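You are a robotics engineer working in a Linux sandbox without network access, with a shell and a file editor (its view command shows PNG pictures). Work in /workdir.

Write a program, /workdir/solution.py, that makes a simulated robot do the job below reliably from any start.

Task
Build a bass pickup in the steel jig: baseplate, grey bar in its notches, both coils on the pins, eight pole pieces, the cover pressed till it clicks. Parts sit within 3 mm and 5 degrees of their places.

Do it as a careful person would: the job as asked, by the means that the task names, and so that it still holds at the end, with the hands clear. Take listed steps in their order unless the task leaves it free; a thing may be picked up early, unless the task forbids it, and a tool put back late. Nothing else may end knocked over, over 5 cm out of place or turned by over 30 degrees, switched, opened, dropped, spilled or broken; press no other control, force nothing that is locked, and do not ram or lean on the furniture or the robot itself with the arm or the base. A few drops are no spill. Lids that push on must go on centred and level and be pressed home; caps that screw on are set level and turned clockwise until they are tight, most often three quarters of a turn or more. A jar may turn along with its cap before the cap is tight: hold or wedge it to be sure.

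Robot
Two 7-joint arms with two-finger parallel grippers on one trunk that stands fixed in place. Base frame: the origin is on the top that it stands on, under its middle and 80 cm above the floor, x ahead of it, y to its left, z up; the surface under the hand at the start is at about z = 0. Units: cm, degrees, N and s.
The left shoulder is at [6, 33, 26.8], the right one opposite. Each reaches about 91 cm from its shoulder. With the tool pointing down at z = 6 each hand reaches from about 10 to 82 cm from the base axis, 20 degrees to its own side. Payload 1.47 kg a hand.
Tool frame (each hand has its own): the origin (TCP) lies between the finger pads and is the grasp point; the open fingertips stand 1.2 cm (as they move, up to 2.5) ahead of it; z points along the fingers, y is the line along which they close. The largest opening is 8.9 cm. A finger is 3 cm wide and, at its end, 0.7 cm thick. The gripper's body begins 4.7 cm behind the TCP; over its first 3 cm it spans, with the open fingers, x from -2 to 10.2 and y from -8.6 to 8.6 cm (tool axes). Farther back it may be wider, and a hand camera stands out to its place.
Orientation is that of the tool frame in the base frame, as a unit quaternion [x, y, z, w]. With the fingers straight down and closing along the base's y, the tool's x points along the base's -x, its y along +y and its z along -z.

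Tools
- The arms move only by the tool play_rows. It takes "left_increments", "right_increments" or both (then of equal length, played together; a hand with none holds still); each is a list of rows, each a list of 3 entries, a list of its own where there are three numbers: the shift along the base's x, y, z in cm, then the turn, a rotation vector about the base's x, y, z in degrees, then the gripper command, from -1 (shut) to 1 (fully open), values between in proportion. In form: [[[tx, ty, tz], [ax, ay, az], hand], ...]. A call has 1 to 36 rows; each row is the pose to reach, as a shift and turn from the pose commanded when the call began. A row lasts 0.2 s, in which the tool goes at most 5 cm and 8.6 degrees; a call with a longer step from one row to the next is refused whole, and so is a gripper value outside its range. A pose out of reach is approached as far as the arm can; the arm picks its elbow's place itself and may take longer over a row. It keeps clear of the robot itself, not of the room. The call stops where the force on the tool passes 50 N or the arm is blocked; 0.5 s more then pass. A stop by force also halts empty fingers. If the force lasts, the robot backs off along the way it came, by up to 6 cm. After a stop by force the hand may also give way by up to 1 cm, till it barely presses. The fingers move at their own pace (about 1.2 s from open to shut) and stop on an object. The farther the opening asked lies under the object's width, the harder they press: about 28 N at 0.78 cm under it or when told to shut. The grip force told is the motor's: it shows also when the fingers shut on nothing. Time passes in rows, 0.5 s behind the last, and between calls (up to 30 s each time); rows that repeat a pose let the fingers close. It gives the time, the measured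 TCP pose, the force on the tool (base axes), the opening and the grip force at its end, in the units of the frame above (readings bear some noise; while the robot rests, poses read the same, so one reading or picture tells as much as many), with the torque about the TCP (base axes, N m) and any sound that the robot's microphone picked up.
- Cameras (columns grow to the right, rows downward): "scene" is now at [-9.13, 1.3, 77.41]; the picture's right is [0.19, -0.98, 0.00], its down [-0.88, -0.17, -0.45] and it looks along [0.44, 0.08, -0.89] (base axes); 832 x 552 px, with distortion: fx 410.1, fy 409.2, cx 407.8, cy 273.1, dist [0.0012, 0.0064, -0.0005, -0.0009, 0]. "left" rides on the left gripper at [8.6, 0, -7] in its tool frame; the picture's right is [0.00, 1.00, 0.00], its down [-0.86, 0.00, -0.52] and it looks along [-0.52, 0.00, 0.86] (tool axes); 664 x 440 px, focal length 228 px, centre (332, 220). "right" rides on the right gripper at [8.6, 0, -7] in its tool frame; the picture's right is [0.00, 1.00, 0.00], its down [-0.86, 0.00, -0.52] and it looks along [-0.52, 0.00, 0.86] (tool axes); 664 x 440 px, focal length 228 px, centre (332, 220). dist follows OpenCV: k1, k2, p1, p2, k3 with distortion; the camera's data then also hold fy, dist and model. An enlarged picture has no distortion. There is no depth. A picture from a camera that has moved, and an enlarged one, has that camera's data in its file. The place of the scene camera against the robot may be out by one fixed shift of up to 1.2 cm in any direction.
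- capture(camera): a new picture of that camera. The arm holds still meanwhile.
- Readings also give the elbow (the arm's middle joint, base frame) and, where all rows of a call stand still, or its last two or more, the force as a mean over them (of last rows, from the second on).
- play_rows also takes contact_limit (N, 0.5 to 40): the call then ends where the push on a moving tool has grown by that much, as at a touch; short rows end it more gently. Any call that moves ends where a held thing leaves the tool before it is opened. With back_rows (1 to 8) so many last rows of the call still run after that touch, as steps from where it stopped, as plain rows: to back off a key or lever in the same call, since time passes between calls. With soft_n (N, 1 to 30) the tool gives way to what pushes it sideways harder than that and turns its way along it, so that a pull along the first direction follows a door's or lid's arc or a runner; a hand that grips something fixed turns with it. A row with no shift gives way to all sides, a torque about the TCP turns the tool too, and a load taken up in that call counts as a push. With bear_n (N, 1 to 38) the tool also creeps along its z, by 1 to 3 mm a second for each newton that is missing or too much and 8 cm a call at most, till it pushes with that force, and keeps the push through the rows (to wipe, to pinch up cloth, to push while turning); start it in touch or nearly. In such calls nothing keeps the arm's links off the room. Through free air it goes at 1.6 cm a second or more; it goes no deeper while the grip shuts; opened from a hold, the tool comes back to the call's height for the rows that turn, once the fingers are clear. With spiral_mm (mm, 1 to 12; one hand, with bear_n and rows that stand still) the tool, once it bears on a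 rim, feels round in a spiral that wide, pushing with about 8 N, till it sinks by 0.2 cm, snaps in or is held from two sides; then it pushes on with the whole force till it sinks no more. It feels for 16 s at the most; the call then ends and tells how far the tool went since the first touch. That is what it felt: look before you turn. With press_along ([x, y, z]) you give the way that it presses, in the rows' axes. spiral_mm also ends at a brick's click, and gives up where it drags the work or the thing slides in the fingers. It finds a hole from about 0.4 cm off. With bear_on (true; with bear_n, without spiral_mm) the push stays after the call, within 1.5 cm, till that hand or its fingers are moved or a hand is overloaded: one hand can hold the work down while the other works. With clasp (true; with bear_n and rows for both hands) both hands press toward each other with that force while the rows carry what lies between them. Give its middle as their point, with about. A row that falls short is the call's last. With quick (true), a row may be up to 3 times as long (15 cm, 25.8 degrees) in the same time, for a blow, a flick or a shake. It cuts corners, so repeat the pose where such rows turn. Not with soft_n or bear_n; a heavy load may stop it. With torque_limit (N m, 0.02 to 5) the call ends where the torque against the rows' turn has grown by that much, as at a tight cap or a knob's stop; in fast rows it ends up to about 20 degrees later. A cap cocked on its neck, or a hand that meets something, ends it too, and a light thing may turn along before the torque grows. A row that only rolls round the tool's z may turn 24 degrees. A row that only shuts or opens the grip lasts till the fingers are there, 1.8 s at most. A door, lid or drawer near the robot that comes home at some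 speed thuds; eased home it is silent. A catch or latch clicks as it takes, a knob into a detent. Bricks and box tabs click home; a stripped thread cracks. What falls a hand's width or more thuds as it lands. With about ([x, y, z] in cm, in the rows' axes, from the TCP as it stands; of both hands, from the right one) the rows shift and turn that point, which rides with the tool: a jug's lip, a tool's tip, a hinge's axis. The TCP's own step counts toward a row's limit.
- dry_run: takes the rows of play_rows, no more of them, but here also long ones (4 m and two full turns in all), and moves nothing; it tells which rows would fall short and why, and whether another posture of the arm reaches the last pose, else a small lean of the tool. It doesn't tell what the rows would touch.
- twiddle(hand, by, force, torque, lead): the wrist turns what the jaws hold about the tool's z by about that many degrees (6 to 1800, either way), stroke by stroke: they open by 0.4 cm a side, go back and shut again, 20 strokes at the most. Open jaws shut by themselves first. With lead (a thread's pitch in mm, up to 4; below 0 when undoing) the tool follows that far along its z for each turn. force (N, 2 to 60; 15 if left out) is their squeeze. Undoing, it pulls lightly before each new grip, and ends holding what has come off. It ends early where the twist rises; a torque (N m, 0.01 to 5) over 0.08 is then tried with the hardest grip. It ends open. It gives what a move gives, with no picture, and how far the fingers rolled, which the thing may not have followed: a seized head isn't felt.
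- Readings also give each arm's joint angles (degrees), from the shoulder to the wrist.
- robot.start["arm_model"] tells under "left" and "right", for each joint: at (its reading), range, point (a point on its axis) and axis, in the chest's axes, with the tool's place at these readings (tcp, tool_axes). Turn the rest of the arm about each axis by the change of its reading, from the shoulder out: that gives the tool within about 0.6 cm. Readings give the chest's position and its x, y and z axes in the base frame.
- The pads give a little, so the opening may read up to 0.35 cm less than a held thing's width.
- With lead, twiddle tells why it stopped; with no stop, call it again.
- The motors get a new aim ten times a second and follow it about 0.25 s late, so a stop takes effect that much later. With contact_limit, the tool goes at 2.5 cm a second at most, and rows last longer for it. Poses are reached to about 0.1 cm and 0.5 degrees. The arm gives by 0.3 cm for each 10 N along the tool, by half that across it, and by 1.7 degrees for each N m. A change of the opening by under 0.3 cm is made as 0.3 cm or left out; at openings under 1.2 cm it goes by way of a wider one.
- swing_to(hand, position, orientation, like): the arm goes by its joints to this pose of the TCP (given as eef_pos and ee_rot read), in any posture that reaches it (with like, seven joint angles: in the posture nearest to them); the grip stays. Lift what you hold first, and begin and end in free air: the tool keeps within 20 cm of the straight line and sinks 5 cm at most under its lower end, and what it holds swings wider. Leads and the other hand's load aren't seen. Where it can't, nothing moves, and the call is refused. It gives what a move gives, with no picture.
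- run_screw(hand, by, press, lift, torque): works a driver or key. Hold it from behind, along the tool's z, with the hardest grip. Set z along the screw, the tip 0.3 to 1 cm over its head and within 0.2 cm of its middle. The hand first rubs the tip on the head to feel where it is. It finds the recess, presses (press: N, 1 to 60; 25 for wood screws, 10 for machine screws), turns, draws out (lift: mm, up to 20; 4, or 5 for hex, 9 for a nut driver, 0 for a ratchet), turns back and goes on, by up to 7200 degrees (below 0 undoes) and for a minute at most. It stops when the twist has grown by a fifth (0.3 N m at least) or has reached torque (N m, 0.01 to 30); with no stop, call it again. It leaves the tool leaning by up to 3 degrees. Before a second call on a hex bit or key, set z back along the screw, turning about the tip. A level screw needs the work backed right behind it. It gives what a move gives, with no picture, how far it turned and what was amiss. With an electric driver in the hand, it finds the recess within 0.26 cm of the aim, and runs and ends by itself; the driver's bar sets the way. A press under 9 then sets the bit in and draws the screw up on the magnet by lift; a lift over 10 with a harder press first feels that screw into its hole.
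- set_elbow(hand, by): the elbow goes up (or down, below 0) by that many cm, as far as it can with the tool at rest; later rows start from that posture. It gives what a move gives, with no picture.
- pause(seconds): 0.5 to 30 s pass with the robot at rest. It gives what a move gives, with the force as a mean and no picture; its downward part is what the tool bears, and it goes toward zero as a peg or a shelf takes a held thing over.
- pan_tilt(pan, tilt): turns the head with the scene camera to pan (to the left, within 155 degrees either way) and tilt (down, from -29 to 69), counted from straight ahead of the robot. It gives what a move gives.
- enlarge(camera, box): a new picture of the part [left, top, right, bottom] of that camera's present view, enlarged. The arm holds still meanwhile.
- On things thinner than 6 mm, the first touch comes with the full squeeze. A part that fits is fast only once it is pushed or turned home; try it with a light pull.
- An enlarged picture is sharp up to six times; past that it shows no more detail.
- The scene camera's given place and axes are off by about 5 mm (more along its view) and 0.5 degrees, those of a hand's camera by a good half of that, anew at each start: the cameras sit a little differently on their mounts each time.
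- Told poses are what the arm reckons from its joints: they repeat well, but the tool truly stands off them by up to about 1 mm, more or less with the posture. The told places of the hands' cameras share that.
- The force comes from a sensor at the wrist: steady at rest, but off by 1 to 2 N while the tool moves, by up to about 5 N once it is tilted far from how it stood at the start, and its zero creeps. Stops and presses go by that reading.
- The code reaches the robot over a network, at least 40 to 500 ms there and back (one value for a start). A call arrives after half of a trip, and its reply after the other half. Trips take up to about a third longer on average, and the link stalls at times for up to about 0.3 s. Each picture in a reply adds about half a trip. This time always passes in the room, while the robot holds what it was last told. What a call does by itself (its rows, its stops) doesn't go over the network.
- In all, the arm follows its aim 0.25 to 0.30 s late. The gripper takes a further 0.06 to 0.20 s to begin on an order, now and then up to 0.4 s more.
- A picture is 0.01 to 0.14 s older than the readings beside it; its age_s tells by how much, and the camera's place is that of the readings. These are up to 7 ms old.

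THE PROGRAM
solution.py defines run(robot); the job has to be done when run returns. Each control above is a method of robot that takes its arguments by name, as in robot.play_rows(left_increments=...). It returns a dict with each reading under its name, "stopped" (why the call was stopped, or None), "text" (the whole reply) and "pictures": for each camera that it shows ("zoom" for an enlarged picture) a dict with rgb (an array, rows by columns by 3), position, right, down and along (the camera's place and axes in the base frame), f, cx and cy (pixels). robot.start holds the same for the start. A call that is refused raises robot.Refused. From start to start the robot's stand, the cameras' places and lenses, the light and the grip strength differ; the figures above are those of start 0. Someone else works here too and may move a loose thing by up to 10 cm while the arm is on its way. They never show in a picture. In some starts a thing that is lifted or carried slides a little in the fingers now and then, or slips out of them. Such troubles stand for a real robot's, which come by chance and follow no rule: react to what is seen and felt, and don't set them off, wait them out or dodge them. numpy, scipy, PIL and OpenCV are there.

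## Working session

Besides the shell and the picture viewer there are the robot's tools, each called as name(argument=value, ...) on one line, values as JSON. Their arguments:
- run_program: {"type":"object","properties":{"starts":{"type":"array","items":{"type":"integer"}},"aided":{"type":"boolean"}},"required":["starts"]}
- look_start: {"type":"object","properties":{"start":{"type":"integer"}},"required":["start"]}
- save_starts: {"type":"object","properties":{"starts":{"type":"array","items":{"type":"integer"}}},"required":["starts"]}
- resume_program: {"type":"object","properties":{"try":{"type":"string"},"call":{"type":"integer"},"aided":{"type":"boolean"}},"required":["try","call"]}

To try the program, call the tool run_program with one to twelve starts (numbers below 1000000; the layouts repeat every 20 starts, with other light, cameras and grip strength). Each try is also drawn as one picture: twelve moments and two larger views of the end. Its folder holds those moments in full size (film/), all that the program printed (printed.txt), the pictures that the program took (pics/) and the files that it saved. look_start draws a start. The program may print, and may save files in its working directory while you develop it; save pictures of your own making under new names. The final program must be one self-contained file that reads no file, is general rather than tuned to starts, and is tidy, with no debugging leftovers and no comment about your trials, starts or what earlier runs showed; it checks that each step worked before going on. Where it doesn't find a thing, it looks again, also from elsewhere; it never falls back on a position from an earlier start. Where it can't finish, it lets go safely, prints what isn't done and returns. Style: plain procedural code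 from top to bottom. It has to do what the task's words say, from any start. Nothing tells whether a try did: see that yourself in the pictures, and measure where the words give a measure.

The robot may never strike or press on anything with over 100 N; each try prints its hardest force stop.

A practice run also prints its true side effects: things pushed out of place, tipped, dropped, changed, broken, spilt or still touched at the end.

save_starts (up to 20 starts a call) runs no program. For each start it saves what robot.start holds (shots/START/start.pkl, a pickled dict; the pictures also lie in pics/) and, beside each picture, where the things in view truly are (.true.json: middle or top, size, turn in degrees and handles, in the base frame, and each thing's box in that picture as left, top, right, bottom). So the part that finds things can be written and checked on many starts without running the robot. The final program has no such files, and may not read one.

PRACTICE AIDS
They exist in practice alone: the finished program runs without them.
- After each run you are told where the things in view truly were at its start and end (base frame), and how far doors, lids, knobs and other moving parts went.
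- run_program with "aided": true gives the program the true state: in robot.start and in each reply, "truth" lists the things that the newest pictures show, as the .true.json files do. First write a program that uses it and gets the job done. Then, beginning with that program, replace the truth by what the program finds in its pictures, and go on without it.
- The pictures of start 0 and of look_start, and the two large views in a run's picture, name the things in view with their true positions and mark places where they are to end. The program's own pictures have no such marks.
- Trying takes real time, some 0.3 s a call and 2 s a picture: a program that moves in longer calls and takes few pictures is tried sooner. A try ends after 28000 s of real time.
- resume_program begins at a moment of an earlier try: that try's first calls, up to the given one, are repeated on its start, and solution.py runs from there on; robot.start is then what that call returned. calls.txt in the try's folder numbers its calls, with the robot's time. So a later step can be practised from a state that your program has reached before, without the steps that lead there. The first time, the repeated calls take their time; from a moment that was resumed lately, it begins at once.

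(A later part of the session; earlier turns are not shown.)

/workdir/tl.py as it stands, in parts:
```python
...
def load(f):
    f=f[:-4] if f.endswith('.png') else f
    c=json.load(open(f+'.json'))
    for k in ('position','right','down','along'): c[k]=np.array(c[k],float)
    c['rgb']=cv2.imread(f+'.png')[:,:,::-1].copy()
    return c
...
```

run_program(starts=[1,2], aided=true)

```text
start 1: the program crashed; ended at 53 s after 32 calls; force stops 1, the hardest at 70 N; side effects: none; picture: runs/009_start1/film.png
truly, at the start (base frame, cm): brass baseplate middle [34.7, 26.5, 2.5], turned -90.0 degrees; grey bar middle [20.8, 26.5, 2.6], turned -90.0 degrees; copper coil middle [26.7, 26.5, 2.2], turned -90.0 degrees; copper coil middle [31.7, 16.0, 2.2], turned 0.0 degrees; pole piece middle [20.7, -9.0, 2.7], turned -90.0 degrees; pole piece middle [20.7, -13.2, 2.7], turned -90.0 degrees; pole piece middle [20.7, -17.4, 2.7], turned -90.0 degrees; pole piece middle [20.7, -21.6, 2.7], turned -90.0 degrees; pole piece middle [24.9, -9.0, 2.7], turned -90.0 degrees; pole piece middle [24.9, -13.2, 2.7], turned -90.0 degrees; pole piece middle [24.9, -17.4, 2.7], turned -90.0 degrees; pole piece middle [24.9, -21.6, 2.7], turned -90.0 degrees; black pickup cover middle [33.0, -10.0, 2.7], turned 0.0 degrees; steel threaded insert middle [42.5, -10.0, 1.0], turned -70.0 degrees; long hex key middle [42.6, -23.6, 1.4], turned -12.0 degrees; black neck bolt middle [45.0, 29.0, 4.0], turned -98.0 degrees
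truly, at the end (base frame, cm): brass baseplate middle [28.2, 3.5, 4.3], turned -90.0 degrees; grey bar middle [20.8, 26.5, 2.6], turned -90.0 degrees; copper coil middle [26.7, 26.5, 2.2], turned -90.0 degrees; copper coil middle [31.7, 16.0, 2.2], turned 0.0 degrees; pole piece middle [20.7, -9.0, 2.7], turned -90.0 degrees; pole piece middle [20.7, -13.2, 2.7], turned -90.0 degrees; pole piece middle [20.7, -17.4, 2.7], turned -90.0 degrees; pole piece middle [20.7, -21.6, 2.7], turned -90.0 degrees; pole piece middle [24.9, -9.0, 2.7], turned -90.0 degrees; pole piece middle [24.9, -13.2, 2.7], turned -90.0 degrees; pole piece middle [24.9, -17.4, 2.7], turned -90.0 degrees; pole piece middle [24.9, -21.6, 2.7], turned -90.0 degrees; black pickup cover middle [33.0, -10.0, 2.7], turned 0.0 degrees; drill chuck middle [35.0, -60.0, 33.2], turned to -0.1 degrees (shut 0.0, open 360.0); black neck bolt middle [45.0, 29.0, 4.0], turned -98.0 degrees; mahogany trial block middle [45.0, 29.0, 1.8], turned -98.0 degrees
truly, parts that move: drill chuck turns from 0 (shut) to 360 (open) degrees: -0.1 at the start, -0.1 to -0.1 on the way, -0.1 at the end; drill quill slides from 0 (shut) to 60 (open) mm: 48.6 at the start, 48.6 to 48.6 on the way, 48.6 at the end
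and): the force on the tool changed by as much F [-0.5, -0.2, 0.6] w 6.59 0.0 [ 23  -8 -11 165  -4  24 -74] []
34  left [34.7  26.5   3.83] -> [34.67 26.51  3.81]  F [-0.2, -0.3, 0.0] w 6.59 0.0 [ 23  -9 -11 165  -4  24 -74] []
36 grip left [34.7  26.5   3.83] -> [34.69 26.51  3.84]  F [0.0, -0.3, 0.7] w 5.59 26.0 [ 23  -9 -11 165  -4  24 -74] []
       plate_grip [('baseplate', [34.6, 26.5, 2.5], -90.0, 0)]
38  left [34.7  26.5   6.63] -> [34.71 26.55  6.61]  F [-0.5, -0.3, -0.6] w 5.59 25.7 [ 22 -16 -11 164  -6  32 -73] []
        in hand [-0.01 -0.05 -1.41] -90.0 0
41  left [28.2   3.5   6.63] -> [28.18  3.45  6.58]  F [-0.3, -0.3, -0.6] w 5.59 26.0 [ 40  -1  13 149   0  32 -37] []
        in hand [-0.08 -0.05 -1.38] -90.0 0
       plate_over [('baseplate', [28.1, 3.4, 5.2], -90.0, 0), ('jig', [28.2, 3.5, 2.7], -90.0, 0), ('board', [28.2, 3.5, 2.3], -90.0, 0)]
43 set left [28.2   3.5   5.53] -> [28.23  3.46  6.04] stopped in row 8 (left hand): the force on the tool changed by as much F [-0.1, -0.7, 1.0] w 5.59 26.1 [ 40   0  13 149   0  31 -37] []
        in hand [-0.13 -0.06 -1.34] -90.0 0
45 open left [28.2   3.5   6.04] -> [28.23  3.45  6.04]  F [-0.6, 0.1, 0.3] w 6.64 0.0 [ 40   0  13 149   0  31 -37] []
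46  left [28.2  3.5 11. ] -> [28.15  3.55 10.97]  F [-0.5, -0.3, -0.4] w 6.64 0.0 [ 40  -8  13 148   3  41 -39] []
       plate_in [('baseplate', [28.2, 3.5, 4.3], -90.0, 0), ('jig', [28.2, 3.5, 2.7], -90.0, 0), ('board', [28.2, 3.5, 2.3], -90.0, 0)]
48  left [33. 22. 18.] -> [32.96 22.03 17.95]  F [-0.6, -0.2, 0.4] w 6.64 0.1 [ 28 -34  -6 155  -3  58 -65] []
swing [33.0, 21.95, 17.99] [109.5, -13.9, -77.4, 127.9, 163.4, -56.3, -48.1]
Traceback (most recent call last):
  File "solution.py", line 111, in run
    try: job(robot)
         ~~~^^^^^^^
  File "solution.py", line 130, in job
    P,o=pick(n,(20.8,31.5+dy),3,1.2,.5,2.9,(4,9.5,1),'bar',yawlo=-135)
        ~~~~^^^^^^^^^^^^^^^^^^^^^^^^^^^^^^^^^^^^^^^^^^^^^^^^^^^^^^^^^^
  File "solution.py", line 89, in pick
    go(h,(*P,max(pose(h)[0][2],9.5)),down(yaw),w=wopen); go(h,(*P,9.5))
                 ~~~~^^^
  File "solution.py", line 9, in pose
    return np.array(last[h+'_eef_pos'],float), Rot.from_quat(last[h+'_ee_rot'])
                    ~~~~^^^^^^^^^^^^^^
KeyError: 'left_eef_pos'

start 2: the program crashed; ended at 68 s after 32 calls; force stops 1, the hardest at 50 N; side effects: none; picture: runs/009_start2/film.png
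truly, at the start (base frame, cm): brass baseplate middle [34.7, 36.5, 2.5], turned -90.0 degrees; copper coil middle [26.7, 36.5, 2.2], turned -90.0 degrees; copper coil middle [31.7, 26.0, 2.2], turned 0.0 degrees; pole piece middle [20.7, 1.0, 2.7], turned -90.0 degrees; pole piece middle [20.7, -3.2, 2.7], turned -90.0 degrees; pole piece middle [20.7, -7.4, 2.7], turned -90.0 degrees; pole piece middle [20.7, -11.6, 2.7], turned -90.0 degrees; pole piece middle [24.9, 1.0, 2.7], turned -90.0 degrees; pole piece middle [24.9, -3.2, 2.7], turned -90.0 degrees; pole piece middle [24.9, -7.4, 2.7], turned -90.0 degrees; pole piece middle [24.9, -11.6, 2.7], turned -90.0 degrees; black pickup cover middle [33.0, 0.0, 2.7], turned 0.0 degrees; black neck bolt middle [45.0, 39.0, 4.0], turned -98.0 degrees; mahogany trial block middle [45.0, 39.0, 1.8], turned -98.0 degrees; steel threaded insert middle [42.5, 0.0, 1.0], turned -70.0 degrees; brass threaded insert middle [45.5, 8.5, 1.0], turned -70.0 degrees
truly, at the end (base frame, cm): brass baseplate middle [28.2, 13.5, 4.3], turned -90.0 degrees; grey bar middle [20.8, 36.5, 2.6], turned -90.0 degrees; copper coil middle [26.7, 36.5, 2.2], turned -90.0 degrees; copper coil middle [31.7, 26.0, 2.2], turned 0.0 degrees; pole piece middle [20.7, 1.0, 2.7], turned -90.0 degrees; pole piece middle [20.7, -3.2, 2.7], turned -90.0 degrees; pole piece middle [20.7, -7.4, 2.7], turned -90.0 degrees; pole piece middle [20.7, -11.6, 2.7], turned -90.0 degrees; pole piece middle [24.9, 1.0, 2.7], turned -90.0 degrees; pole piece middle [24.9, -3.2, 2.7], turned -90.0 degrees; pole piece middle [24.9, -7.4, 2.7], turned -90.0 degrees; pole piece middle [24.9, -11.6, 2.7], turned -90.0 degrees; black pickup cover middle [33.0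, 0.0, 2.7], turned 0.0 degrees; drill chuck middle [35.0, -50.0, 33.2], turned to -0.1 degrees (shut 0.0, open 360.0); drill quill middle [35.0, -50.0, 44.0], slid to 4.86 (shut 0.0, open 6.0); black neck bolt middle [45.0, 39.0, 4.0], turned -98.0 degrees
truly, parts that move: drill chuck turns from 0 (shut) to 360 (open) degrees: -0.1 at the start, -0.1 to -0.1 on the way, -0.1 at the end; drill press table slides from 0 (shut) to 40 (open) mm: 0 at the start, 0 to 0 on the way, 0 at the end; drill quill slides from 0 (shut) to 60 (open) mm: 48.6 at the start, 48.6 to 48.6 on the way, 48.6 at the end
ft hand): the force on the tool changed by as much F [-0.1, 0.0, 1.1] w 6.59 0.0 [ 20 -10 -30 165 -13  24 -88] []
44  left [34.7  36.5   3.77] -> [34.71 36.47  3.75]  F [-0.1, -0.2, 0.6] w 6.59 0.0 [ 20 -11 -30 165 -13  25 -88] []
46 grip left [34.7  36.5   3.77] -> [34.73 36.47  3.78]  F [0.0, -0.1, 1.3] w 5.59 26.2 [ 20 -11 -30 165 -13  25 -88] []
       plate_grip [('baseplate', [34.8, 36.5, 2.5], -90.0, 0)]
48  left [34.7  36.5   6.57] -> [34.7  36.54  6.62]  F [0.0, -0.6, -0.4] w 5.59 25.6 [ 18 -18 -28 164 -16  33 -86] []
        in hand [ 0.    0.06 -1.32] -90.0 0
52  left [28.2  13.5   6.57] -> [28.15 13.42  6.59]  F [0.0, -0.2, -0.2] w 5.59 25.7 [ 42 -15   0 164   0  32 -48] []
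        in hand [ 0.05 -0.02 -1.29] -90.0 0
       plate_over [('baseplate', [28.2, 13.5, 5.3], -90.0, 0), ('jig', [28.2, 13.5, 2.7], -90.0, 0), ('board', [28.2, 13.5, 2.3], -90.0, 0)]
56 set left [28.2  13.5   5.47] -> [28.18 13.45  5.96] stopped in row 9 (left hand): the force on the tool changed by as much F [0.0, 0.1, 1.0] w 5.59 25.8 [ 42 -14   0 164   0  30 -49] []
        in hand [ 0.02  0.05 -1.26] -90.0 0
58 open left [28.2  13.5   5.96] -> [28.18 13.45  5.96]  F [0.4, 0.3, 0.4] w 6.64 0.0 [ 42 -14   0 164   0  30 -49] []
59  left [28.2 13.5 11. ] -> [28.16 13.55 11.01]  F [0.1, 0.1, 0.0] w 6.64 0.0 [ 42 -24   0 161   0  42 -49] []
       plate_in [('baseplate', [28.2, 13.5, 4.3], -90.0, 0), ('jig', [28.2, 13.5, 2.7], -90.0, 0), ('board', [28.2, 13.5, 2.3], -90.0, 0)]
62  left [33. 32. 18.] -> [32.98 32.03 17.98]  F [0.1, -0.5, 0.3] w 6.64 0.0 [ 23 -41 -20 158 -14  62 -75] []
swing [33.02, 31.95, 18.01] [87.1, -25.8, -67.9, 133.7, 152.3, -59.5, -53.6]
Traceback (most recent call last):
  File "solution.py", line 111, in run
    try: job(robot)
         ~~~^^^^^^^
  File "solution.py", line 130, in job
    P,o=pick(n,(20.8,31.5+dy),3,1.2,.5,2.9,(4,9.5,1),'bar',yawlo=-135)
        ~~~~^^^^^^^^^^^^^^^^^^^^^^^^^^^^^^^^^^^^^^^^^^^^^^^^^^^^^^^^^^
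  File "solution.py", line 89, in pick
    go(h,(*P,max(pose(h)[0][2],9.5)),down(yaw),w=wopen); go(h,(*P,9.5))
                 ~~~~^^^
  File "solution.py", line 9, in pose
    return np.array(last[h+'_eef_pos'],float), Rot.from_quat(last[h+'_ee_rot'])
                    ~~~~^^^^^^^^^^^^^^
KeyError: 'left_eef_pos'
```

```bash
cd /workdir; for d in $(ls -d runs/* | tail -2); do echo $d; grep -E "EVENT|SHORT|set|press|_in|swing|right|click" $d/printed.txt | sed 's/(left hand): the force on the tool[a-z ]*//' | cut -c1-250; done
```

```text
runs/009_start1
2  right [ 26. -24.  38.] -> [ 25.95 -24.05  37.96]  F [0.0, 0.1, 0.2] w 8.88 0.0 [  70  -56  -21  130  -18  103 -127] []
swing [28.75, -46.86, 34.77] [3.8, -45.0, -19.4, 131.6, -17.2, 92.7, -147.7]
swing [28.18, 3.53, 17.98] [37.0, -16.4, 15.5, 141.5, 5.2, 54.7, -41.2]
43 set left [28.2   3.5   5.53] -> [28.23  3.46  6.04] stopped in row 8 F [-0.1, -0.7, 1.0] w 5.59 26.1 [ 40   0  13 149   0  31 -37] []
       plate_in [('baseplate', [28.2, 3.5, 4.3], -90.0, 0), ('jig', [28.2, 3.5, 2.7], -90.0, 0), ('board', [28.2, 3.5, 2.3], -90.0, 0)]
swing [33.0, 21.95, 17.99] [109.5, -13.9, -77.4, 127.9, 163.4, -56.3, -48.1]
runs/009_start2
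3  right [ 26. -24.  38.] -> [ 25.99 -24.01  37.92]  F [0.0, 0.1, -0.1] w 8.88 0.1 [  26  -49   -1  131   -1   98 -154] []
swing [30.26, -37.42, 36.43] [1.2, -45.1, -6.9, 131.3, -4.6, 93.3, -158.4]
swing [28.2, 13.5, 17.97] [39.1, -32.1, 2.2, 154.4, 1.2, 57.8, -49.9]
56 set left [28.2  13.5   5.47] -> [28.18 13.45  5.96] stopped in row 9 F [0.0, 0.1, 1.0] w 5.59 25.8 [ 42 -14   0 164   0  30 -49] []
       plate_in [('baseplate', [28.2, 13.5, 4.3], -90.0, 0), ('jig', [28.2, 13.5, 2.7], -90.0, 0), ('board', [28.2, 13.5, 2.3], -90.0, 0)]
swing [33.02, 31.95, 18.01] [87.1, -25.8, -67.9, 133.7, 152.3, -59.5, -53.6]
```

```bash
cd /workdir && ls && cat lib1.py && cat solution.py | sed -n '/^def job/,$p' | head -300
```

```text
kin.py
lib0.py
lib1.py
mont.py
pics
pm.py
runs
shots
solution.py
start0
tl.py
v
import numpy as np, cv2, json, pickle
from scipy.spatial.transform import Rotation as Rot
R=None; last=None; AIM={}; GR={'left':1,'right':1}; TR={}
def upd(r):
    global last
    last=r
    return r
def pose(h):
    return np.array(last[h+'_eef_pos'],float), Rot.from_quat(last[h+'_ee_rot'])
def down(yaw=0,pitch=0):
    return Rot.from_euler('z',yaw,degrees=True)*Rot.from_euler('y',pitch,degrees=True)*Rot.from_quat([0,1,0,0])
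def ext(w): return 2.52-5.75+np.sqrt(5.75**2-((w-1.6)/2)**2)
def init(robot):
    global R
    R=robot; upd(robot.start)
    for h in GR: AIM[h]=pose(h)
def go(h,p=None,rot=None,w=None,step=4.5,hold=0,say='',**kw):
    p0,r0=AIM[h]
    if rot is None: rot=r0
    p=p0 if p is None else np.array(p,float)
    if w is not None: GR[h]=float(np.clip(2*w/8.9-1,-1,1))
    d=p-p0; a=(rot*r0.inv()).as_rotvec(degrees=True)
    n=int(max(1,np.ceil(np.linalg.norm(d)/step),np.ceil(np.linalg.norm(a)/8)))
    rows=[[(d*k/n).tolist(),(a*k/n).tolist(),GR[h]] for k in range(1,n+1)]
    rows+= [rows[-1]]*hold
    r=upd(R.play_rows(**{h+'_increments':rows},**kw))
    m,q=pose(h)
    AIM[h]=(p,rot)
    if r['stopped'] and np.linalg.norm(d)>0:
        AIM[h]=(p0+d*((m-p0)@d)/(d@d),rot)
    if np.linalg.norm(m-AIM[h][0])>.5: AIM[h]=(m,q); print('   SHORT')
    extra=[l for l in r['text'].split('\n') if 'sound' in l or 'click' in l or 'thud' in l]
    print(f"{r['t']:.0f}",say,h,np.round(p,2),'->',m,(r['stopped'] or '')[:70],'F',r[h+'_wrist_force'],'w',r[h+'_gripper_width'],r[h+'_finger_force'],np.round(r[h+'_joint angles']).astype(int),extra)
    return r
def swing(h,p,rot,like):
    r=upd(R.swing_to(hand=h,position=list(map(float,p)),orientation=rot.as_quat().tolist(),like=like))
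    AIM[h]=(np.array(p,float),rot); print('swing',r[h+'_eef_pos'],r[h+'_joint angles'])
def proj(c,P):
    d=np.array(P,float)-c['position']
    z=d@c['along']
    return np.array([c['cx']+c['f']*(d@c['right'])/z, c['cy']+c['f']*(d@c['down'])/z]).T
def camof(h):
    p,r=pose(h)
    return dict(position=p+r.apply([8.6,0,-7]),right=r.apply([0,1,0]),down=r.apply([-.8556,0,-.5176]),along=r.apply([-.5176,0,.8556]),f=228,cx=332,cy=220)
LOG=[]
def zoom(h,P,size,tag=''):
    c=camof(h); P=np.array(P,float)
    pts=P+np.array([[i,j,k] for i in (-.5,.5) for j in (-.5,.5) for k in (-.5,.5)])*size
    uv=proj(c,pts); lo=uv.min(0); hi=uv.max(0); m=(lo+hi)/2
    a=min(332,max((hi-lo)[0]/2,(hi-lo)[1]/2*664/440,55)); b=a*440/664
    m=np.clip(m,[a,b],[664-a,440-b])
    box=[int(m[0]-a),int(m[1]-b),int(m[0]+a),int(m[1]+b)]
    r=R.enlarge(camera=h,box=box)
    z=r['pictures']['zoom']
    LOG.append(dict(tag=tag,hand=h,pos=last[h+'_eef_pos'],rot=last[h+'_ee_rot'],width=last[h+'_gripper_width'],pic=z,truth=r.get('truth')))
    pickle.dump(LOG[-1],open(f'z{len(LOG):03d}_{tag}.pkl','wb'))
    if r.get('truth'): print('      ',tag,[(t['name'].split()[-1],t['centre'],t['yaw'],t['tilt']) for t in (r['truth']['things'] if isinstance(r['truth'],dict) else r['truth']) if np.linalg.norm(np.array(t['centre'])-P)<3])
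    return z
def things(r):
    T=r.get('truth') or []
    return T['things'] if isinstance(T,dict) else T
def where(name,near,h='left'):
    r=R.capture(camera=h)
    c=[t for t in things(r) if t['name']==name]
    if not c: return None
    t=min(c,key=lambda t:np.linalg.norm(np.array(t['centre'][:2])-near[:2]))
    print('      truth',name,t['centre'],t['yaw'],t['tilt'])
    return t
def job(robot):
    T=things(robot.start)
    dy=[t for t in T if t['name']=='brass baseplate'][0]['centre'][1]-31.5
    J=np.array([28.2,8.5+dy]); D=down(90)
    go('right',(26,-24,38)); go('right',(20,-45,38),down(-45)) if 0 else None
    swing('right',(-2,-64,30),down(-100),[-105,-20,0,125,0,70,-140])
    swing(h,(*J,18),D,NORMAL)
    for yaw in (0,90,180,270,180):
        go(h,(*J,11),down(yaw)); zoom(h,(*J,3.3),(9.4,15,1.5),'calib')
    go(h,(*J,11),D)
    n='brass baseplate'
    P,o=pick(n,(34.7,31.5+dy),6.6,5.6,0,3,(6.6,11.2,1.8),'plate',touch=True)
    carry(n,(*P,o+4.4),step=1); carry(n,(*J,o+4.4),D,step=2); zoom(h,(*J,4),(9.4,15,2),'plate_over')
    carry(n,(*J,o+3.3),step=.1,contact_limit=3,say='set')
    go(h,w=6.6,hold=2,say='open'); go(h,(*J,11)); zoom(h,(*J,4),(9.4,15,2),'plate_in')
    n='grey bar'
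    go(h,(33,27+dy,18)); swing(h,(33,27+dy,18),down(-90),FLIP); upd(R.capture(camera=h))
    P,o=pick(n,(20.8,31.5+dy),3,1.2,.5,2.9,(4,9.5,1),'bar',yawlo=-135)
    S=(34.5,31.5+dy)
    carry(n,(*P,o+3.4),step=1); carry(n,(*S,o+3.4),step=2); carry(n,(*S,o+1.2),step=.12,contact_limit=3)
    go(h,w=3,hold=2); go(h,(*S,18)); swing(h,(*S,18),D,NORMAL); upd(R.capture(camera=h))
    P,o=pick(n,S,3,1.2,.5,2.2,(4,9.5,1),'bar')
    carry(n,(*P,o+5.7),step=1); carry(n,(*J,o+5.7),D,step=2); carry(n,(*J,o+4.6),step=1); zoom(h,(*J,4.2),(6.6,11.2,1.8),'bar_over')
    carry(n,(*J,o+3.2),step=.1,contact_limit=3,say='set')
    go(h,w=2,hold=2,say='open'); go(h,(*J,11)); zoom(h,(*J,4),(6.6,11.2,1.8),'bar_in')
    n='copper coil'
    for P,dx,dep in (((31.7,21+dy),1.25,.8),((26.7,31.5+dy),-1.25,.5)):
        upd(R.capture(camera=h))
        P,o=pick(n,P,4,2.4,dep,2.9,(10.5,4,1.4) if dx>0 else (4,10.5,1.4),'coil')
        Q=J+[dx,0]
        carry(n,(*P,o+6.1),step=1); carry(n,(*Q,o+6.1),D,step=2); carry(n,(*Q,o+5.5),step=1); zoom(h,(*J,5.5),(6.6,11.2,3),'coil_over')
        carry(n,(*Q,o+3.8),step=.1,contact_limit=5,say='set')
        go(h,w=3.2,hold=2,say='open'); go(h,(*Q,12)); zoom(h,(*J,5),(6.6,11.2,2.6),'coil_in')
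    k=0; n='pole piece'
    for px,hx in ((24.9,1.25),(20.7,-1.25)):
        for py,hy in zip((-4,-8.2,-12.4,-16.6),(2.85,.95,-.95,-2.85)):
            Q=J+[hx,hy]; k+=1
            P,o=pick(n,(px,py+dy),2.2,.95,.9,3.8,(3,3,2),'pole',pics=k in (1,5,8))
            carry(n,(*P,o+6.3),step=1); carry(n,(*Q,o+6.3),step=2); zoom(h,(*Q,6.5),(4,4,4),'pole_over')
            carry(n,(*Q,o+4.),step=.1,contact_limit=4,say='set')
            go(h,w=2,hold=2,say='open'); go(h,(*Q,11))
            if k in (1,4,8): zoom(h,(*J,5),(6.6,11.2,2.6),'pole_in')
    n='black pickup cover'; upd(R.capture(camera=h))
    P,o=pick(n,(33,-5+dy),6.5,5.6,1.2,3.8,(11,6.6,2.4),'cover')
    carry(n,(*P,o+6.4),step=1); carry(n,(*J,o+6.4),D,step=2); zoom(h,(*J,6),(7,12,5),'cover_over')
    r=carry(n,(*J,o+3.3),step=.1,contact_limit=5,say='set'); zoom(h,(*J,5),(7,12,3),'cover_set')
    r=carry(n,(*J,o+2.8),step=.1,contact_limit=30,say='press'); print(r['text'][-400:])
    go(h,w=7,hold=2,say='open'); go(h,(*J,12)); zoom(h,(*J,5),(7,12,3),'cover_in')
```

```bash
cd /workdir && cat kin.py tl.py mont.py pm.py; ls runs; cat shots/0/*true.json 2>/dev/null | head -50; ls shots/0 shots/0/pics
```

```text
import numpy as np
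from scipy.spatial.transform import Rotation as Rot
def fk(m,q):
    Rm=np.eye(3); t=np.zeros(3); ax=[]; pt=[]
    for a,p,d in zip(m['axis'],m['point'],np.radians(np.array(q)-m['at'])):
        a=np.array(a)/np.linalg.norm(a); p=np.array(p)
        ax.append(Rm@a); pt.append(Rm@p+t)
        Q=Rot.from_rotvec(a*d).as_matrix()
        t=Rm@(p-Q@p)+t; Rm=Rm@Q
    return Rm@m['tcp']+t+[0,0,26.8], Rm@np.array(m['tool_axes']).T, np.array(ax), np.array(pt)+[0,0,26.8]
def ik(m,p,Rt,q0,it=200):
    q=np.array(q0,float); lo,hi=np.array(m['range']).T
    for i in range(it):
        pp,RR,ax,pt=fk(m,q)
        e=np.r_[p-pp,20*Rot.from_matrix(Rt@RR.T).as_rotvec()]
        J=np.vstack([np.cross(ax,pp-pt).T,20*ax.T])
        Ji=J.T@np.linalg.inv(J@J.T+.5*np.eye(6))
        pull=np.zeros(7); pull[2]=-np.radians(q[2])*.3 if i<it-10 else 0
        d=Ji@e+(np.eye(7)-np.linalg.pinv(J)@J)@pull
        d*=min(1,.3/max(1e-9,abs(d).max()))
        q=np.clip(q+np.degrees(d),lo,hi)
    return q,np.linalg.norm(e)
def ik5(m,p,Rt,q0,q5,it=60):
    q=np.array(q0,float); q[4]=q5; idx=[0,1,2,3,5,6]
    for i in range(it):
        pp,RR,ax,pt=fk(m,q)
        e=np.r_[p-pp,20*Rot.from_matrix(Rt@RR.T).as_rotvec()]
        J=np.vstack([np.cross(ax,pp-pt).T,20*ax.T])[:,idx]
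        d=J.T@np.linalg.solve(J@J.T+.1*np.eye(6),e)
        d*=min(1,.3/max(1e-9,abs(d).max()))
        q[idx]+=np.degrees(d)
    q[6]=(q[6]+180)%360-180
    return q,np.linalg.norm(e)
import numpy as np, cv2, json, glob, os
def load(f):
    f=f[:-4] if f.endswith('.png') else f
    c=json.load(open(f+'.json'))
    for k in ('position','right','down','along'): c[k]=np.array(c[k],float)
    c['rgb']=cv2.imread(f+'.png')[:,:,::-1].copy()
    return c
def proj(c,P):
    d=np.array(P,float)-c['position']
    z=d@c['along']
    return np.stack([c['cx']+c['f']*(d@c['right'])/z, c['cy']+c['f']*(d@c['down'])/z],-1)
def ray(c,u,v):
    d=c['along']+c['right']*(u-c['cx'])/c['f']+c['down']*(v-c['cy'])/c['f']
    return d/np.linalg.norm(d)
def back(c,u,v,z):
    d=ray(c,u,v); return c['position']+d*(z-c['position'][2])/d[2]
def tri(obs):
    A=np.zeros((3,3)); b=np.zeros(3)
    for c,u,v in obs:
        d=ray(c,u,v); M=np.eye(3)-np.outer(d,d); A+=M; b+=M@c['position']
    return np.linalg.solve(A,b)
def ortho(c,cen,z,w,h,s=80):
    ys=cen[1]+(np.arange(int(w*s))-w*s/2)/s; xs=cen[0]+(np.arange(int(h*s))-h*s/2)/s
    X,Y=np.meshgrid(xs,ys,indexing='ij')
    uv=proj(c,np.stack([X,Y,0*X+z],-1)).astype(np.float32)
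    return cv2.remap(c['rgb'],uv[...,0],uv[...,1],cv2.INTER_CUBIC)
import sys,cv2,numpy as np,os
out=sys.argv[1]; cols=int(sys.argv[2]); fs=sys.argv[3:]
ims=[]
for f in fs:
    im=cv2.imread(f); im=cv2.resize(im,(664,440)) if im.shape[:2]!=(440,664) else im
    cv2.putText(im,os.path.basename(f),(5,15),0,.5,(0,0,255),1); ims.append(im)
while len(ims)%cols: ims.append(np.zeros_like(ims[0]))
cv2.imwrite(out,np.vstack([np.hstack(ims[i:i+cols]) for i in range(0,len(ims),cols)]))
import sys,cv2,numpy as np,os,pickle,glob
out=sys.argv[1]; cols=int(sys.argv[2]); d=sys.argv[3]
ims=[]
for k in sys.argv[4:]:
    f=glob.glob(f'{d}/z{int(k):03d}_*.pkl')[0]
    im=pickle.load(open(f,'rb'))['pic']['rgb'][:,:,::-1].copy()
    cv2.putText(im,os.path.basename(f),(5,15),0,.5,(0,0,255),1); ims.append(im)
while len(ims)%cols: ims.append(np.zeros_like(ims[0]))
cv2.imwrite(out,np.vstack([np.hstack(ims[i:i+cols]) for i in range(0,len(ims),cols)]))
002_start0
003_start0
004_start0
005_start0
006_start0
007_start0
008_start0
008_start1
008_start2
008_start3
009_start1
009_start2
shots/0:
pics
start.pkl

shots/0/pics:
000_left.json
000_left.png
000_left.true.json
000_right.json
000_right.png
000_right.true.json
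000_scene.json
000_scene.png
000_scene.true.json
```

View /workdir/start0/pics/000_scene.png

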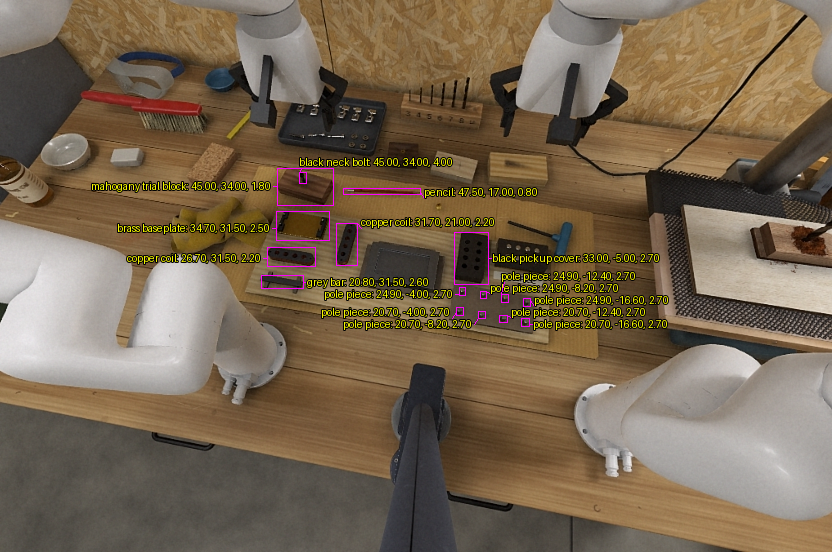

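```bash
cd /workdir && sed -n '/^def where/,/^def job/p' solution.py; tail -15 solution.py; cat shots/0/pics/000_scene.true.json | head -c 2500; python3 -c "
import pickle
s=pickle.load(open('shots/0/start.pkl','rb'))
print(s.keys()); print(s['arm_model']['left'])
for i in range(20):
    s=pickle.load(open(f'shots/{i}/start.pkl','rb')); print(i,s['left_eef_pos'],s['right_eef_pos'],s['left_ee_rot'],s['right_ee_rot'],s['right_joint angles'],s['head pan, tilt'])
"
```

```text
def where(name,near,h='left'):
    r=R.capture(camera=h)
    c=[t for t in things(r) if t['name']==name]
    if not c: return None
    t=min(c,key=lambda t:np.linalg.norm(np.array(t['centre'][:2])-near[:2]))
    print('      truth',name,t['centre'],t['yaw'],t['tilt'])
    return t
NORMAL=[30,-10,-10,140,0,50,-70]; FLIP=[87,-26,-72,135,150,-56,-56]
h='left'
def near(name,P,r=None):
    c=[t for t in things(r or last) if t['name']==name]
    return min(c,key=lambda t:np.linalg.norm(np.array(t['centre'])[:len(P)]-P)) if c else None
class Lost(Exception): pass
def carry(name,p,rot=None,**kw):
    r=go(h,p,rot,**kw)
    m,q=pose(h); t=near(name,m-[0,0,2.5])
    if t: print('        in hand',np.round(np.array(t['centre'])-m,2),t['yaw'],t['tilt'])
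    if r['stopped'] and 'left the tool' in r['stopped']:
        upd(R.pause(seconds=3)); rr=R.capture(camera='scene')
        print('EVENT lost',name,[(t['centre'],t['yaw'],t['tilt']) for t in things(rr) if t['name']==name])
        raise Lost()
    return r
def pick(name,P,wopen,w,depth,top,size,tag,pics=True,yawlo=45,touch=False):
    P=np.array(P,float)
    t=near(name,P); yaw=90
    for k in range(3):
        if t and name!='pole piece' and np.linalg.norm(t['centre'][:2]-P)<1: yaw=(t['yaw']-yawlo)%180+yawlo
        go(h,(*P,max(pose(h)[0][2],9.5)),down(yaw),w=wopen); go(h,(*P,9.5))
        zoom(h,(*P,top-.5),size,tag+'_pre'); 
        t=near(name,P,LOG[-1])
        if t is None or np.linalg.norm(t['centre'][:2]-P)>.4:
            rr=R.capture(camera=h); t=near(name,P,rr)
            print('EVENT moved',name,P,[(t['centre'],t['yaw'],t['tilt']) for t in things(rr) if t['name']==name]); 
            if name=='pole piece' or t is None: raise Lost()
            P=np.array(t['centre'][:2]); continue
        y2=(t['yaw']-yawlo)%180+yawlo
        if name=='pole piece' or abs(y2-yaw)<.5: break
    P=np.array(t['centre'][:2]); top=t['foot_top_z'][1] if not touch else top
    if touch:
        go(h,(*P,4.1)); go(h,(*P,3),step=.12,contact_limit=2.5,say='touch')
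        z=pose(h)[0][2]-ext(wopen)+ext(w)+.02; go(h,(*P,z))
    else:
        z=top-depth+ext(w); go(h,(*P,z),step=1)
    go(h,w=max(0,w-1),hold=2,say='grip')
    if abs(last[h+'_gripper_width']-w)>.3: print('EVENT missed',name,near(name,P)); raise Lost()
    if pics: zoom(h,(*P,top-.5),size,tag+'_grip')
    return P,z-t['foot_top_z'][0]
def run(robot):
    init(robot)
    try: job(robot)
    except Lost: pass
def job(robot):
    k=0; n='pole piece'
    for px,hx in ((24.9,1.25),(20.7,-1.25)):
        for py,hy in zip((-4,-8.2,-12.4,-16.6),(2.85,.95,-.95,-2.85)):
            Q=J+[hx,hy]; k+=1
            P,o=pick(n,(px,py+dy),2.2,.95,.9,3.8,(3,3,2),'pole',pics=k in (1,5,8))
            carry(n,(*P,o+6.3),step=1); carry(n,(*Q,o+6.3),step=2); zoom(h,(*Q,6.5),(4,4,4),'pole_over')
            carry(n,(*Q,o+4.),step=.1,contact_limit=4,say='set')
            go(h,w=2,hold=2,say='open'); go(h,(*Q,11))
            if k in (1,4,8): zoom(h,(*J,5),(6.6,11.2,2.6),'pole_in')
    n='black pickup cover'; upd(R.capture(camera=h))
    P,o=pick(n,(33,-5+dy),6.5,5.6,1.2,3.8,(11,6.6,2.4),'cover')
    carry(n,(*P,o+6.4),step=1); carry(n,(*J,o+6.4),D,step=2); zoom(h,(*J,6),(7,12,5),'cover_over')
    r=carry(n,(*J,o+3.3),step=.1,contact_limit=5,say='set'); zoom(h,(*J,5),(7,12,3),'cover_set')
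    r=carry(n,(*J,o+2.8),step=.1,contact_limit=30,say='press'); print(r['text'][-400:])
    go(h,w=7,hold=2,say='open'); go(h,(*J,12)); zoom(h,(*J,5),(7,12,3),'cover_in')
{"time_s": 0.0, "things": [{"name": "brass baseplate", "centre": [34.7, 31.5, 2.5], "size": [10.2, 5.6, 1.8], "yaw": -90.0, "tilt": 0, "foot_top_z": [1.6, 3.4], "box": [276, 211, 329, 240]}, {"name": "grey bar", "centre": [20.8, 31.5, 2.6], "size": [8.4, 1.2, 0.6], "yaw": -90.0, "tilt": 0, "foot_top_z": [2.3, 2.9], "box": [261, 275, 303, 288]}, {"name": "copper coil", "centre": [26.7, 31.5, 2.2], "size": [9.6, 2.4, 1.3], "yaw": -90.0, "tilt": 0, "foot_top_z": [1.6, 2.9], "box": [267, 247, 315, 266]}, {"name": "copper coil", "centre": [31.7, 21.0, 2.2], "size": [9.6, 2.4, 1.3], "yaw": 0.0, "tilt": 0, "foot_top_z": [1.6, 2.9], "box": [336, 223, 357, 265]}, {"name": "pole piece", "centre": [20.7, -4.0, 2.7], "size": [1.0, 1.0, 2.2], "yaw": -90.0, "tilt": 0, "foot_top_z": [1.6, 3.8], "box": [456, 307, 463, 315]}, {"name": "pole piece", "centre": [20.7, -8.2, 2.7], "size": [1.0, 1.0, 2.2], "yaw": -90.0, "tilt": 0, "foot_top_z": [1.6, 3.8], "box": [478, 311, 485, 318]}, {"name": "pole piece", "centre": [20.7, -12.4, 2.7], "size": [1.0, 1.0, 2.2], "yaw": -90.0, "tilt": 0, "foot_top_z": [1.6, 3.8], "box": [499, 315, 507, 322]}, {"name": "pole piece", "centre": [20.7, -16.6, 2.7], "size": [1.0, 1.0, 2.2], "yaw": -90.0, "tilt": 0, "foot_top_z": [1.6, 3.8], "box": [521, 318, 529, 326]}, {"name": "pole piece", "centre": [24.9, -4.0, 2.7], "size": [1.0, 1.0, 2.2], "yaw": -90.0, "tilt": 0, "foot_top_z": [1.6, 3.8], "box": [459, 287, 465, 295]}, {"name": "pole piece", "centre": [24.9, -8.2, 2.7], "size": [1.0, 1.0, 2.2], "yaw": -90.0, "tilt": 0, "foot_top_z": [1.6, 3.8], "box": [480, 291, 486, 298]}, {"name": "pole piece",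 "centre": [24.9, -12.4, 2.7], "size": [1.0, 1.0, 2.2], "yaw": -90.0, "tilt": 0, "foot_top_z": [1.6, 3.8], "box": [501, 294, 508, 302]}, {"name": "pole piece", "centre": [24.9, -16.6, 2.7], "size": [1.0, 1.0, 2.2], "yaw": -90.0, "tilt": 0, "foot_top_z": [1.6, 3.8], "box": [523, 298, 530, 306]}, {"name": "black pickup cover", "centre": [33.0, -5.0, 2.7], "size": [10.2, 5.6, 2.2], "yaw": 0.0, "tilt": 0, "foot_top_z": [1.6, 3.8], "box": [454, 232, 488, 284]}, {"name": "black neck bolt", "centre": [45.0, 34.0, 4.0], "size": [1.0, 1.0, 4.1], "yaw": -98.0, "tilt": 0, "foot_top_z": [1.9, 6.0], "box": [299, 172, 306, 183]}, {"name": "mahogany trial block", "centre": [45.0, 34.0, 1.8], "size": [11.0, 5.6, 2.7], "yaw": -98.0, "tilt": 0, "foot_top_z": [0.4, 3.1], "box": [277, 168, 333, 205]}, {"name": "pencil", "centre": [47.5, 17.0, 0.8], "size": [17.2, 0.8, 0.8]dict_keys(['stopped', 'text', 't', 'left_eef_pos', 'left_ee_rot', 'left_wrist_force', 'left_ft_torque', 'left_gripper_width', 'left_finger_force', 'left_joint angles', 'left_elbow', 'right_eef_pos', 'right_ee_rot', 'right_wrist_force', 'right_ft_torque', 'right_gripper_width', 'right_finger_force', 'right_joint angles', 'right_elbow', 'chest position', 'chest axes', 'head pan, tilt', 'pictures', 'arm_model'])
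{'at': [78.52, -50.78, -45.59, 131.04, -33.63, 89.63, -134.13], 'range': [[-175.0, 175.0], [-116.0, 118.0], [-175.0, 175.0], [-3.0, 181.0], [-175.0, 175.0], [-95.0, 178.0], [-175.0, 175.0]], 'point': [[6.0, 33.0, 0.0], [6.0, 33.0, 0.0], [1.48, 55.24, 18.53], [5.62, 53.71, 21.38], [32.56, 32.07, 27.62], [32.56, 32.07, 27.62], [37.85, 26.61, 17.92]], 'axis': [[0.0, 0.0, -1.0], [0.98, 0.199, 0.0], [0.1542, -0.7592, -0.6323], [0.5959, 0.582, -0.5534], [-0.6957, 0.7183, 0.0062], [0.7183, 0.6957, 0.0006], [-0.0005, -0.0003, 1.0]], 'slides': [False, False, False, False, False, False, False], 'tcp': [37.86, 26.62, 2.94], 'tool_axes': [[-1.0, 0.0008, -0.0005], [0.0008, 1.0, 0.0003], [0.0005, 0.0003, -1.0]]}
0 [37.86, 26.61, 29.74] [37.86, -10.1, 33.6] [0.001, 1.0, 0.0, 0.0] [0.001, 1.0, 0.0, 0.0] [47.7, -17.0, -10.1, 116.3, -3.0, 80.5, -141.4] [10.7, 63.2]
1 [43.6, 15.73, 29.83] [43.1, -16.85, 26.21] [-0.001, 1.0, 0.0, 0.001] [0.0, 1.0, 0.0, 0.0] [82.7, -23.5, -51.6, 124.9, -19.2, 71.3, -140.0] [7.1, 63.6]
2 [40.0, 36.08, 29.8] [46.24, 0.21, 31.07] [0.0, 1.0, -0.001, 0.0] [0.0, 1.0, 0.0, 0.0] [30.3, 8.5, 10.1, 93.1, -1.5, 78.5, -139.4] [13.5, 62.5]
3 [38.57, 6.58, 30.49] [35.27, -16.99, 32.22] [-0.001, 1.0, 0.001, -0.001] [0.0, 1.0, 0.0, 0.0] [60.6, -31.8, -24.2, 127.8, -12.6, 81.9, -138.4] [-0.4, 63.1]
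4 [39.63, 23.86, 32.23] [45.79, -6.7, 26.78] [0.0, 1.0, 0.0, 0.0] [0.0, 1.0, 0.0, 0.0] [29.6, 0.1, 3.9, 110.2, 0.0, 69.7, -146.5] [5.9, 63.1]
5 [41.65, 20.13, 31.77] [36.88, -13.03, 31.4] [0.0, 1.0, 0.0, 0.0] [-0.001, 1.0, 0.0, -0.001] [63.5, -24.3, -24.9, 124.0, -10.1, 78.5, -137.6] [2.2, 63.1]
6 [46.41, 42.98, 30.97] [46.25, -1.8, 31.22] [0.0, 1.0, 0.0, 0.001] [0.0, 1.0, 0.0, 0.0] [28.4, 5.9, 10.0, 96.1, -1.0, 78.0, -141.4] [17.2, 63.0]
7 [49.19, 9.03, 32.01] [39.77, -23.73, 33.62] [0.0, 1.0, 0.0, 0.0] [0.0, 1.0, -0.001, 0.0] [76.6, -38.7, -43.1, 121.7, -25.4, 88.8, -138.9] [5.6, 59.7]
8 [37.3, 27.47, 34.79] [37.72, -10.62, 31.43] [-0.001, 1.0, 0.0, 0.001] [0.0, 1.0, 0.0, 0.0] [49.7, -18.2, -12.3, 120.7, -3.9, 77.0, -141.2] [2.6, 62.8]
9 [35.54, 16.32, 31.76] [35.52, -16.49, 32.77] [0.0, 1.0, 0.0, 0.0] [0.0, 1.0, 0.0, 0.0] [59.7, -30.5, -23.1, 126.3, -11.6, 82.3, -138.9] [4.8, 62.7]
10 [44.63, 42.13, 31.07] [45.98, -5.41, 34.2] [0.001, 1.0, -0.004, -0.001] [0.0, 1.0, 0.0, 0.0] [31.0, 1.4, 3.7, 96.5, -0.1, 82.0, -145.3] [42.3, 65.7]
11 [38.36, 7.9, 33.42] [33.63, -20.06, 35.36] [0.0, 1.0, 0.0, 0.0] [0.001, 1.0, -0.001, -0.001] [61.9, -38.0, -24.7, 125.8, -14.9, 89.7, -137.9] [7.0, 63.4]
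12 [42.96, 47.92, 36.63] [46.17, -3.17, 32.07] [-0.002, 1.0, -0.001, 0.0] [0.0, 1.0, 0.0, 0.0] [27.3, 4.2, 9.7, 96.9, -0.7, 79.0, -142.9] [6.0, 63.6]
13 [38.45, 7.36, 31.03] [39.29, -24.5, 30.15] [0.0, 1.0, 0.0, 0.0] [0.0, 1.0, -0.001, 0.0] [74.8, -41.2, -44.2, 128.4, -27.6, 84.5, -138.4] [-9.5, 64.5]
14 [43.94, 47.35, 32.84] [46.29, -0.06, 26.16] [0.001, 1.0, 0.0, 0.0] [0.0, 1.0, 0.0, 0.0] [29.7, 8.7, 10.4, 100.9, -1.7, 70.4, -139.5] [9.2, 62.9]
15 [38.17, 8.82, 30.91] [40.38, -22.52, 30.1] [0.001, 1.0, 0.001, 0.001] [0.001, 1.0, 0.001, 0.0] [77.4, -37.3, -45.8, 126.2, -25.9, 82.5, -138.1] [4.6, 63.3]
16 [37.82, 10.0, 33.41] [39.29, -24.48, 27.72] [0.0, 1.0, 0.0, 0.0] [0.0, 1.0, -0.001, 0.0] [74.5, -41.4, -45.8, 132.1, -28.7, 80.8, -138.1] [11.4, 64.6]
17 [43.61, 15.53, 27.68] [41.17, -21.22, 28.49] [0.001, 1.0, 0.0, 0.001] [0.0, 1.0, 0.0, 0.0] [78.8, -34.2, -47.8, 127.0, -25.2, 78.7, -138.3] [-13.5, 68.8]
18 [37.42, 11.6, 32.69] [40.89, -21.68, 26.4] [0.001, 1.0, 0.0, 0.001] [0.0, 1.0, 0.0, 0.0] [78.2, -35.2, -48.9, 130.6, -26.6, 75.8, -137.9] [-10.3, 63.9]
19 [38.07, 9.31, 29.8] [35.2, -17.12, 33.03] [0.0, 1.0, 0.001, 0.0] [0.0, 1.0, 0.0, 0.0] [61.4, -32.1, -24.5, 126.5, -12.8, 83.4, -138.2] [0.1, 63.2]
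```

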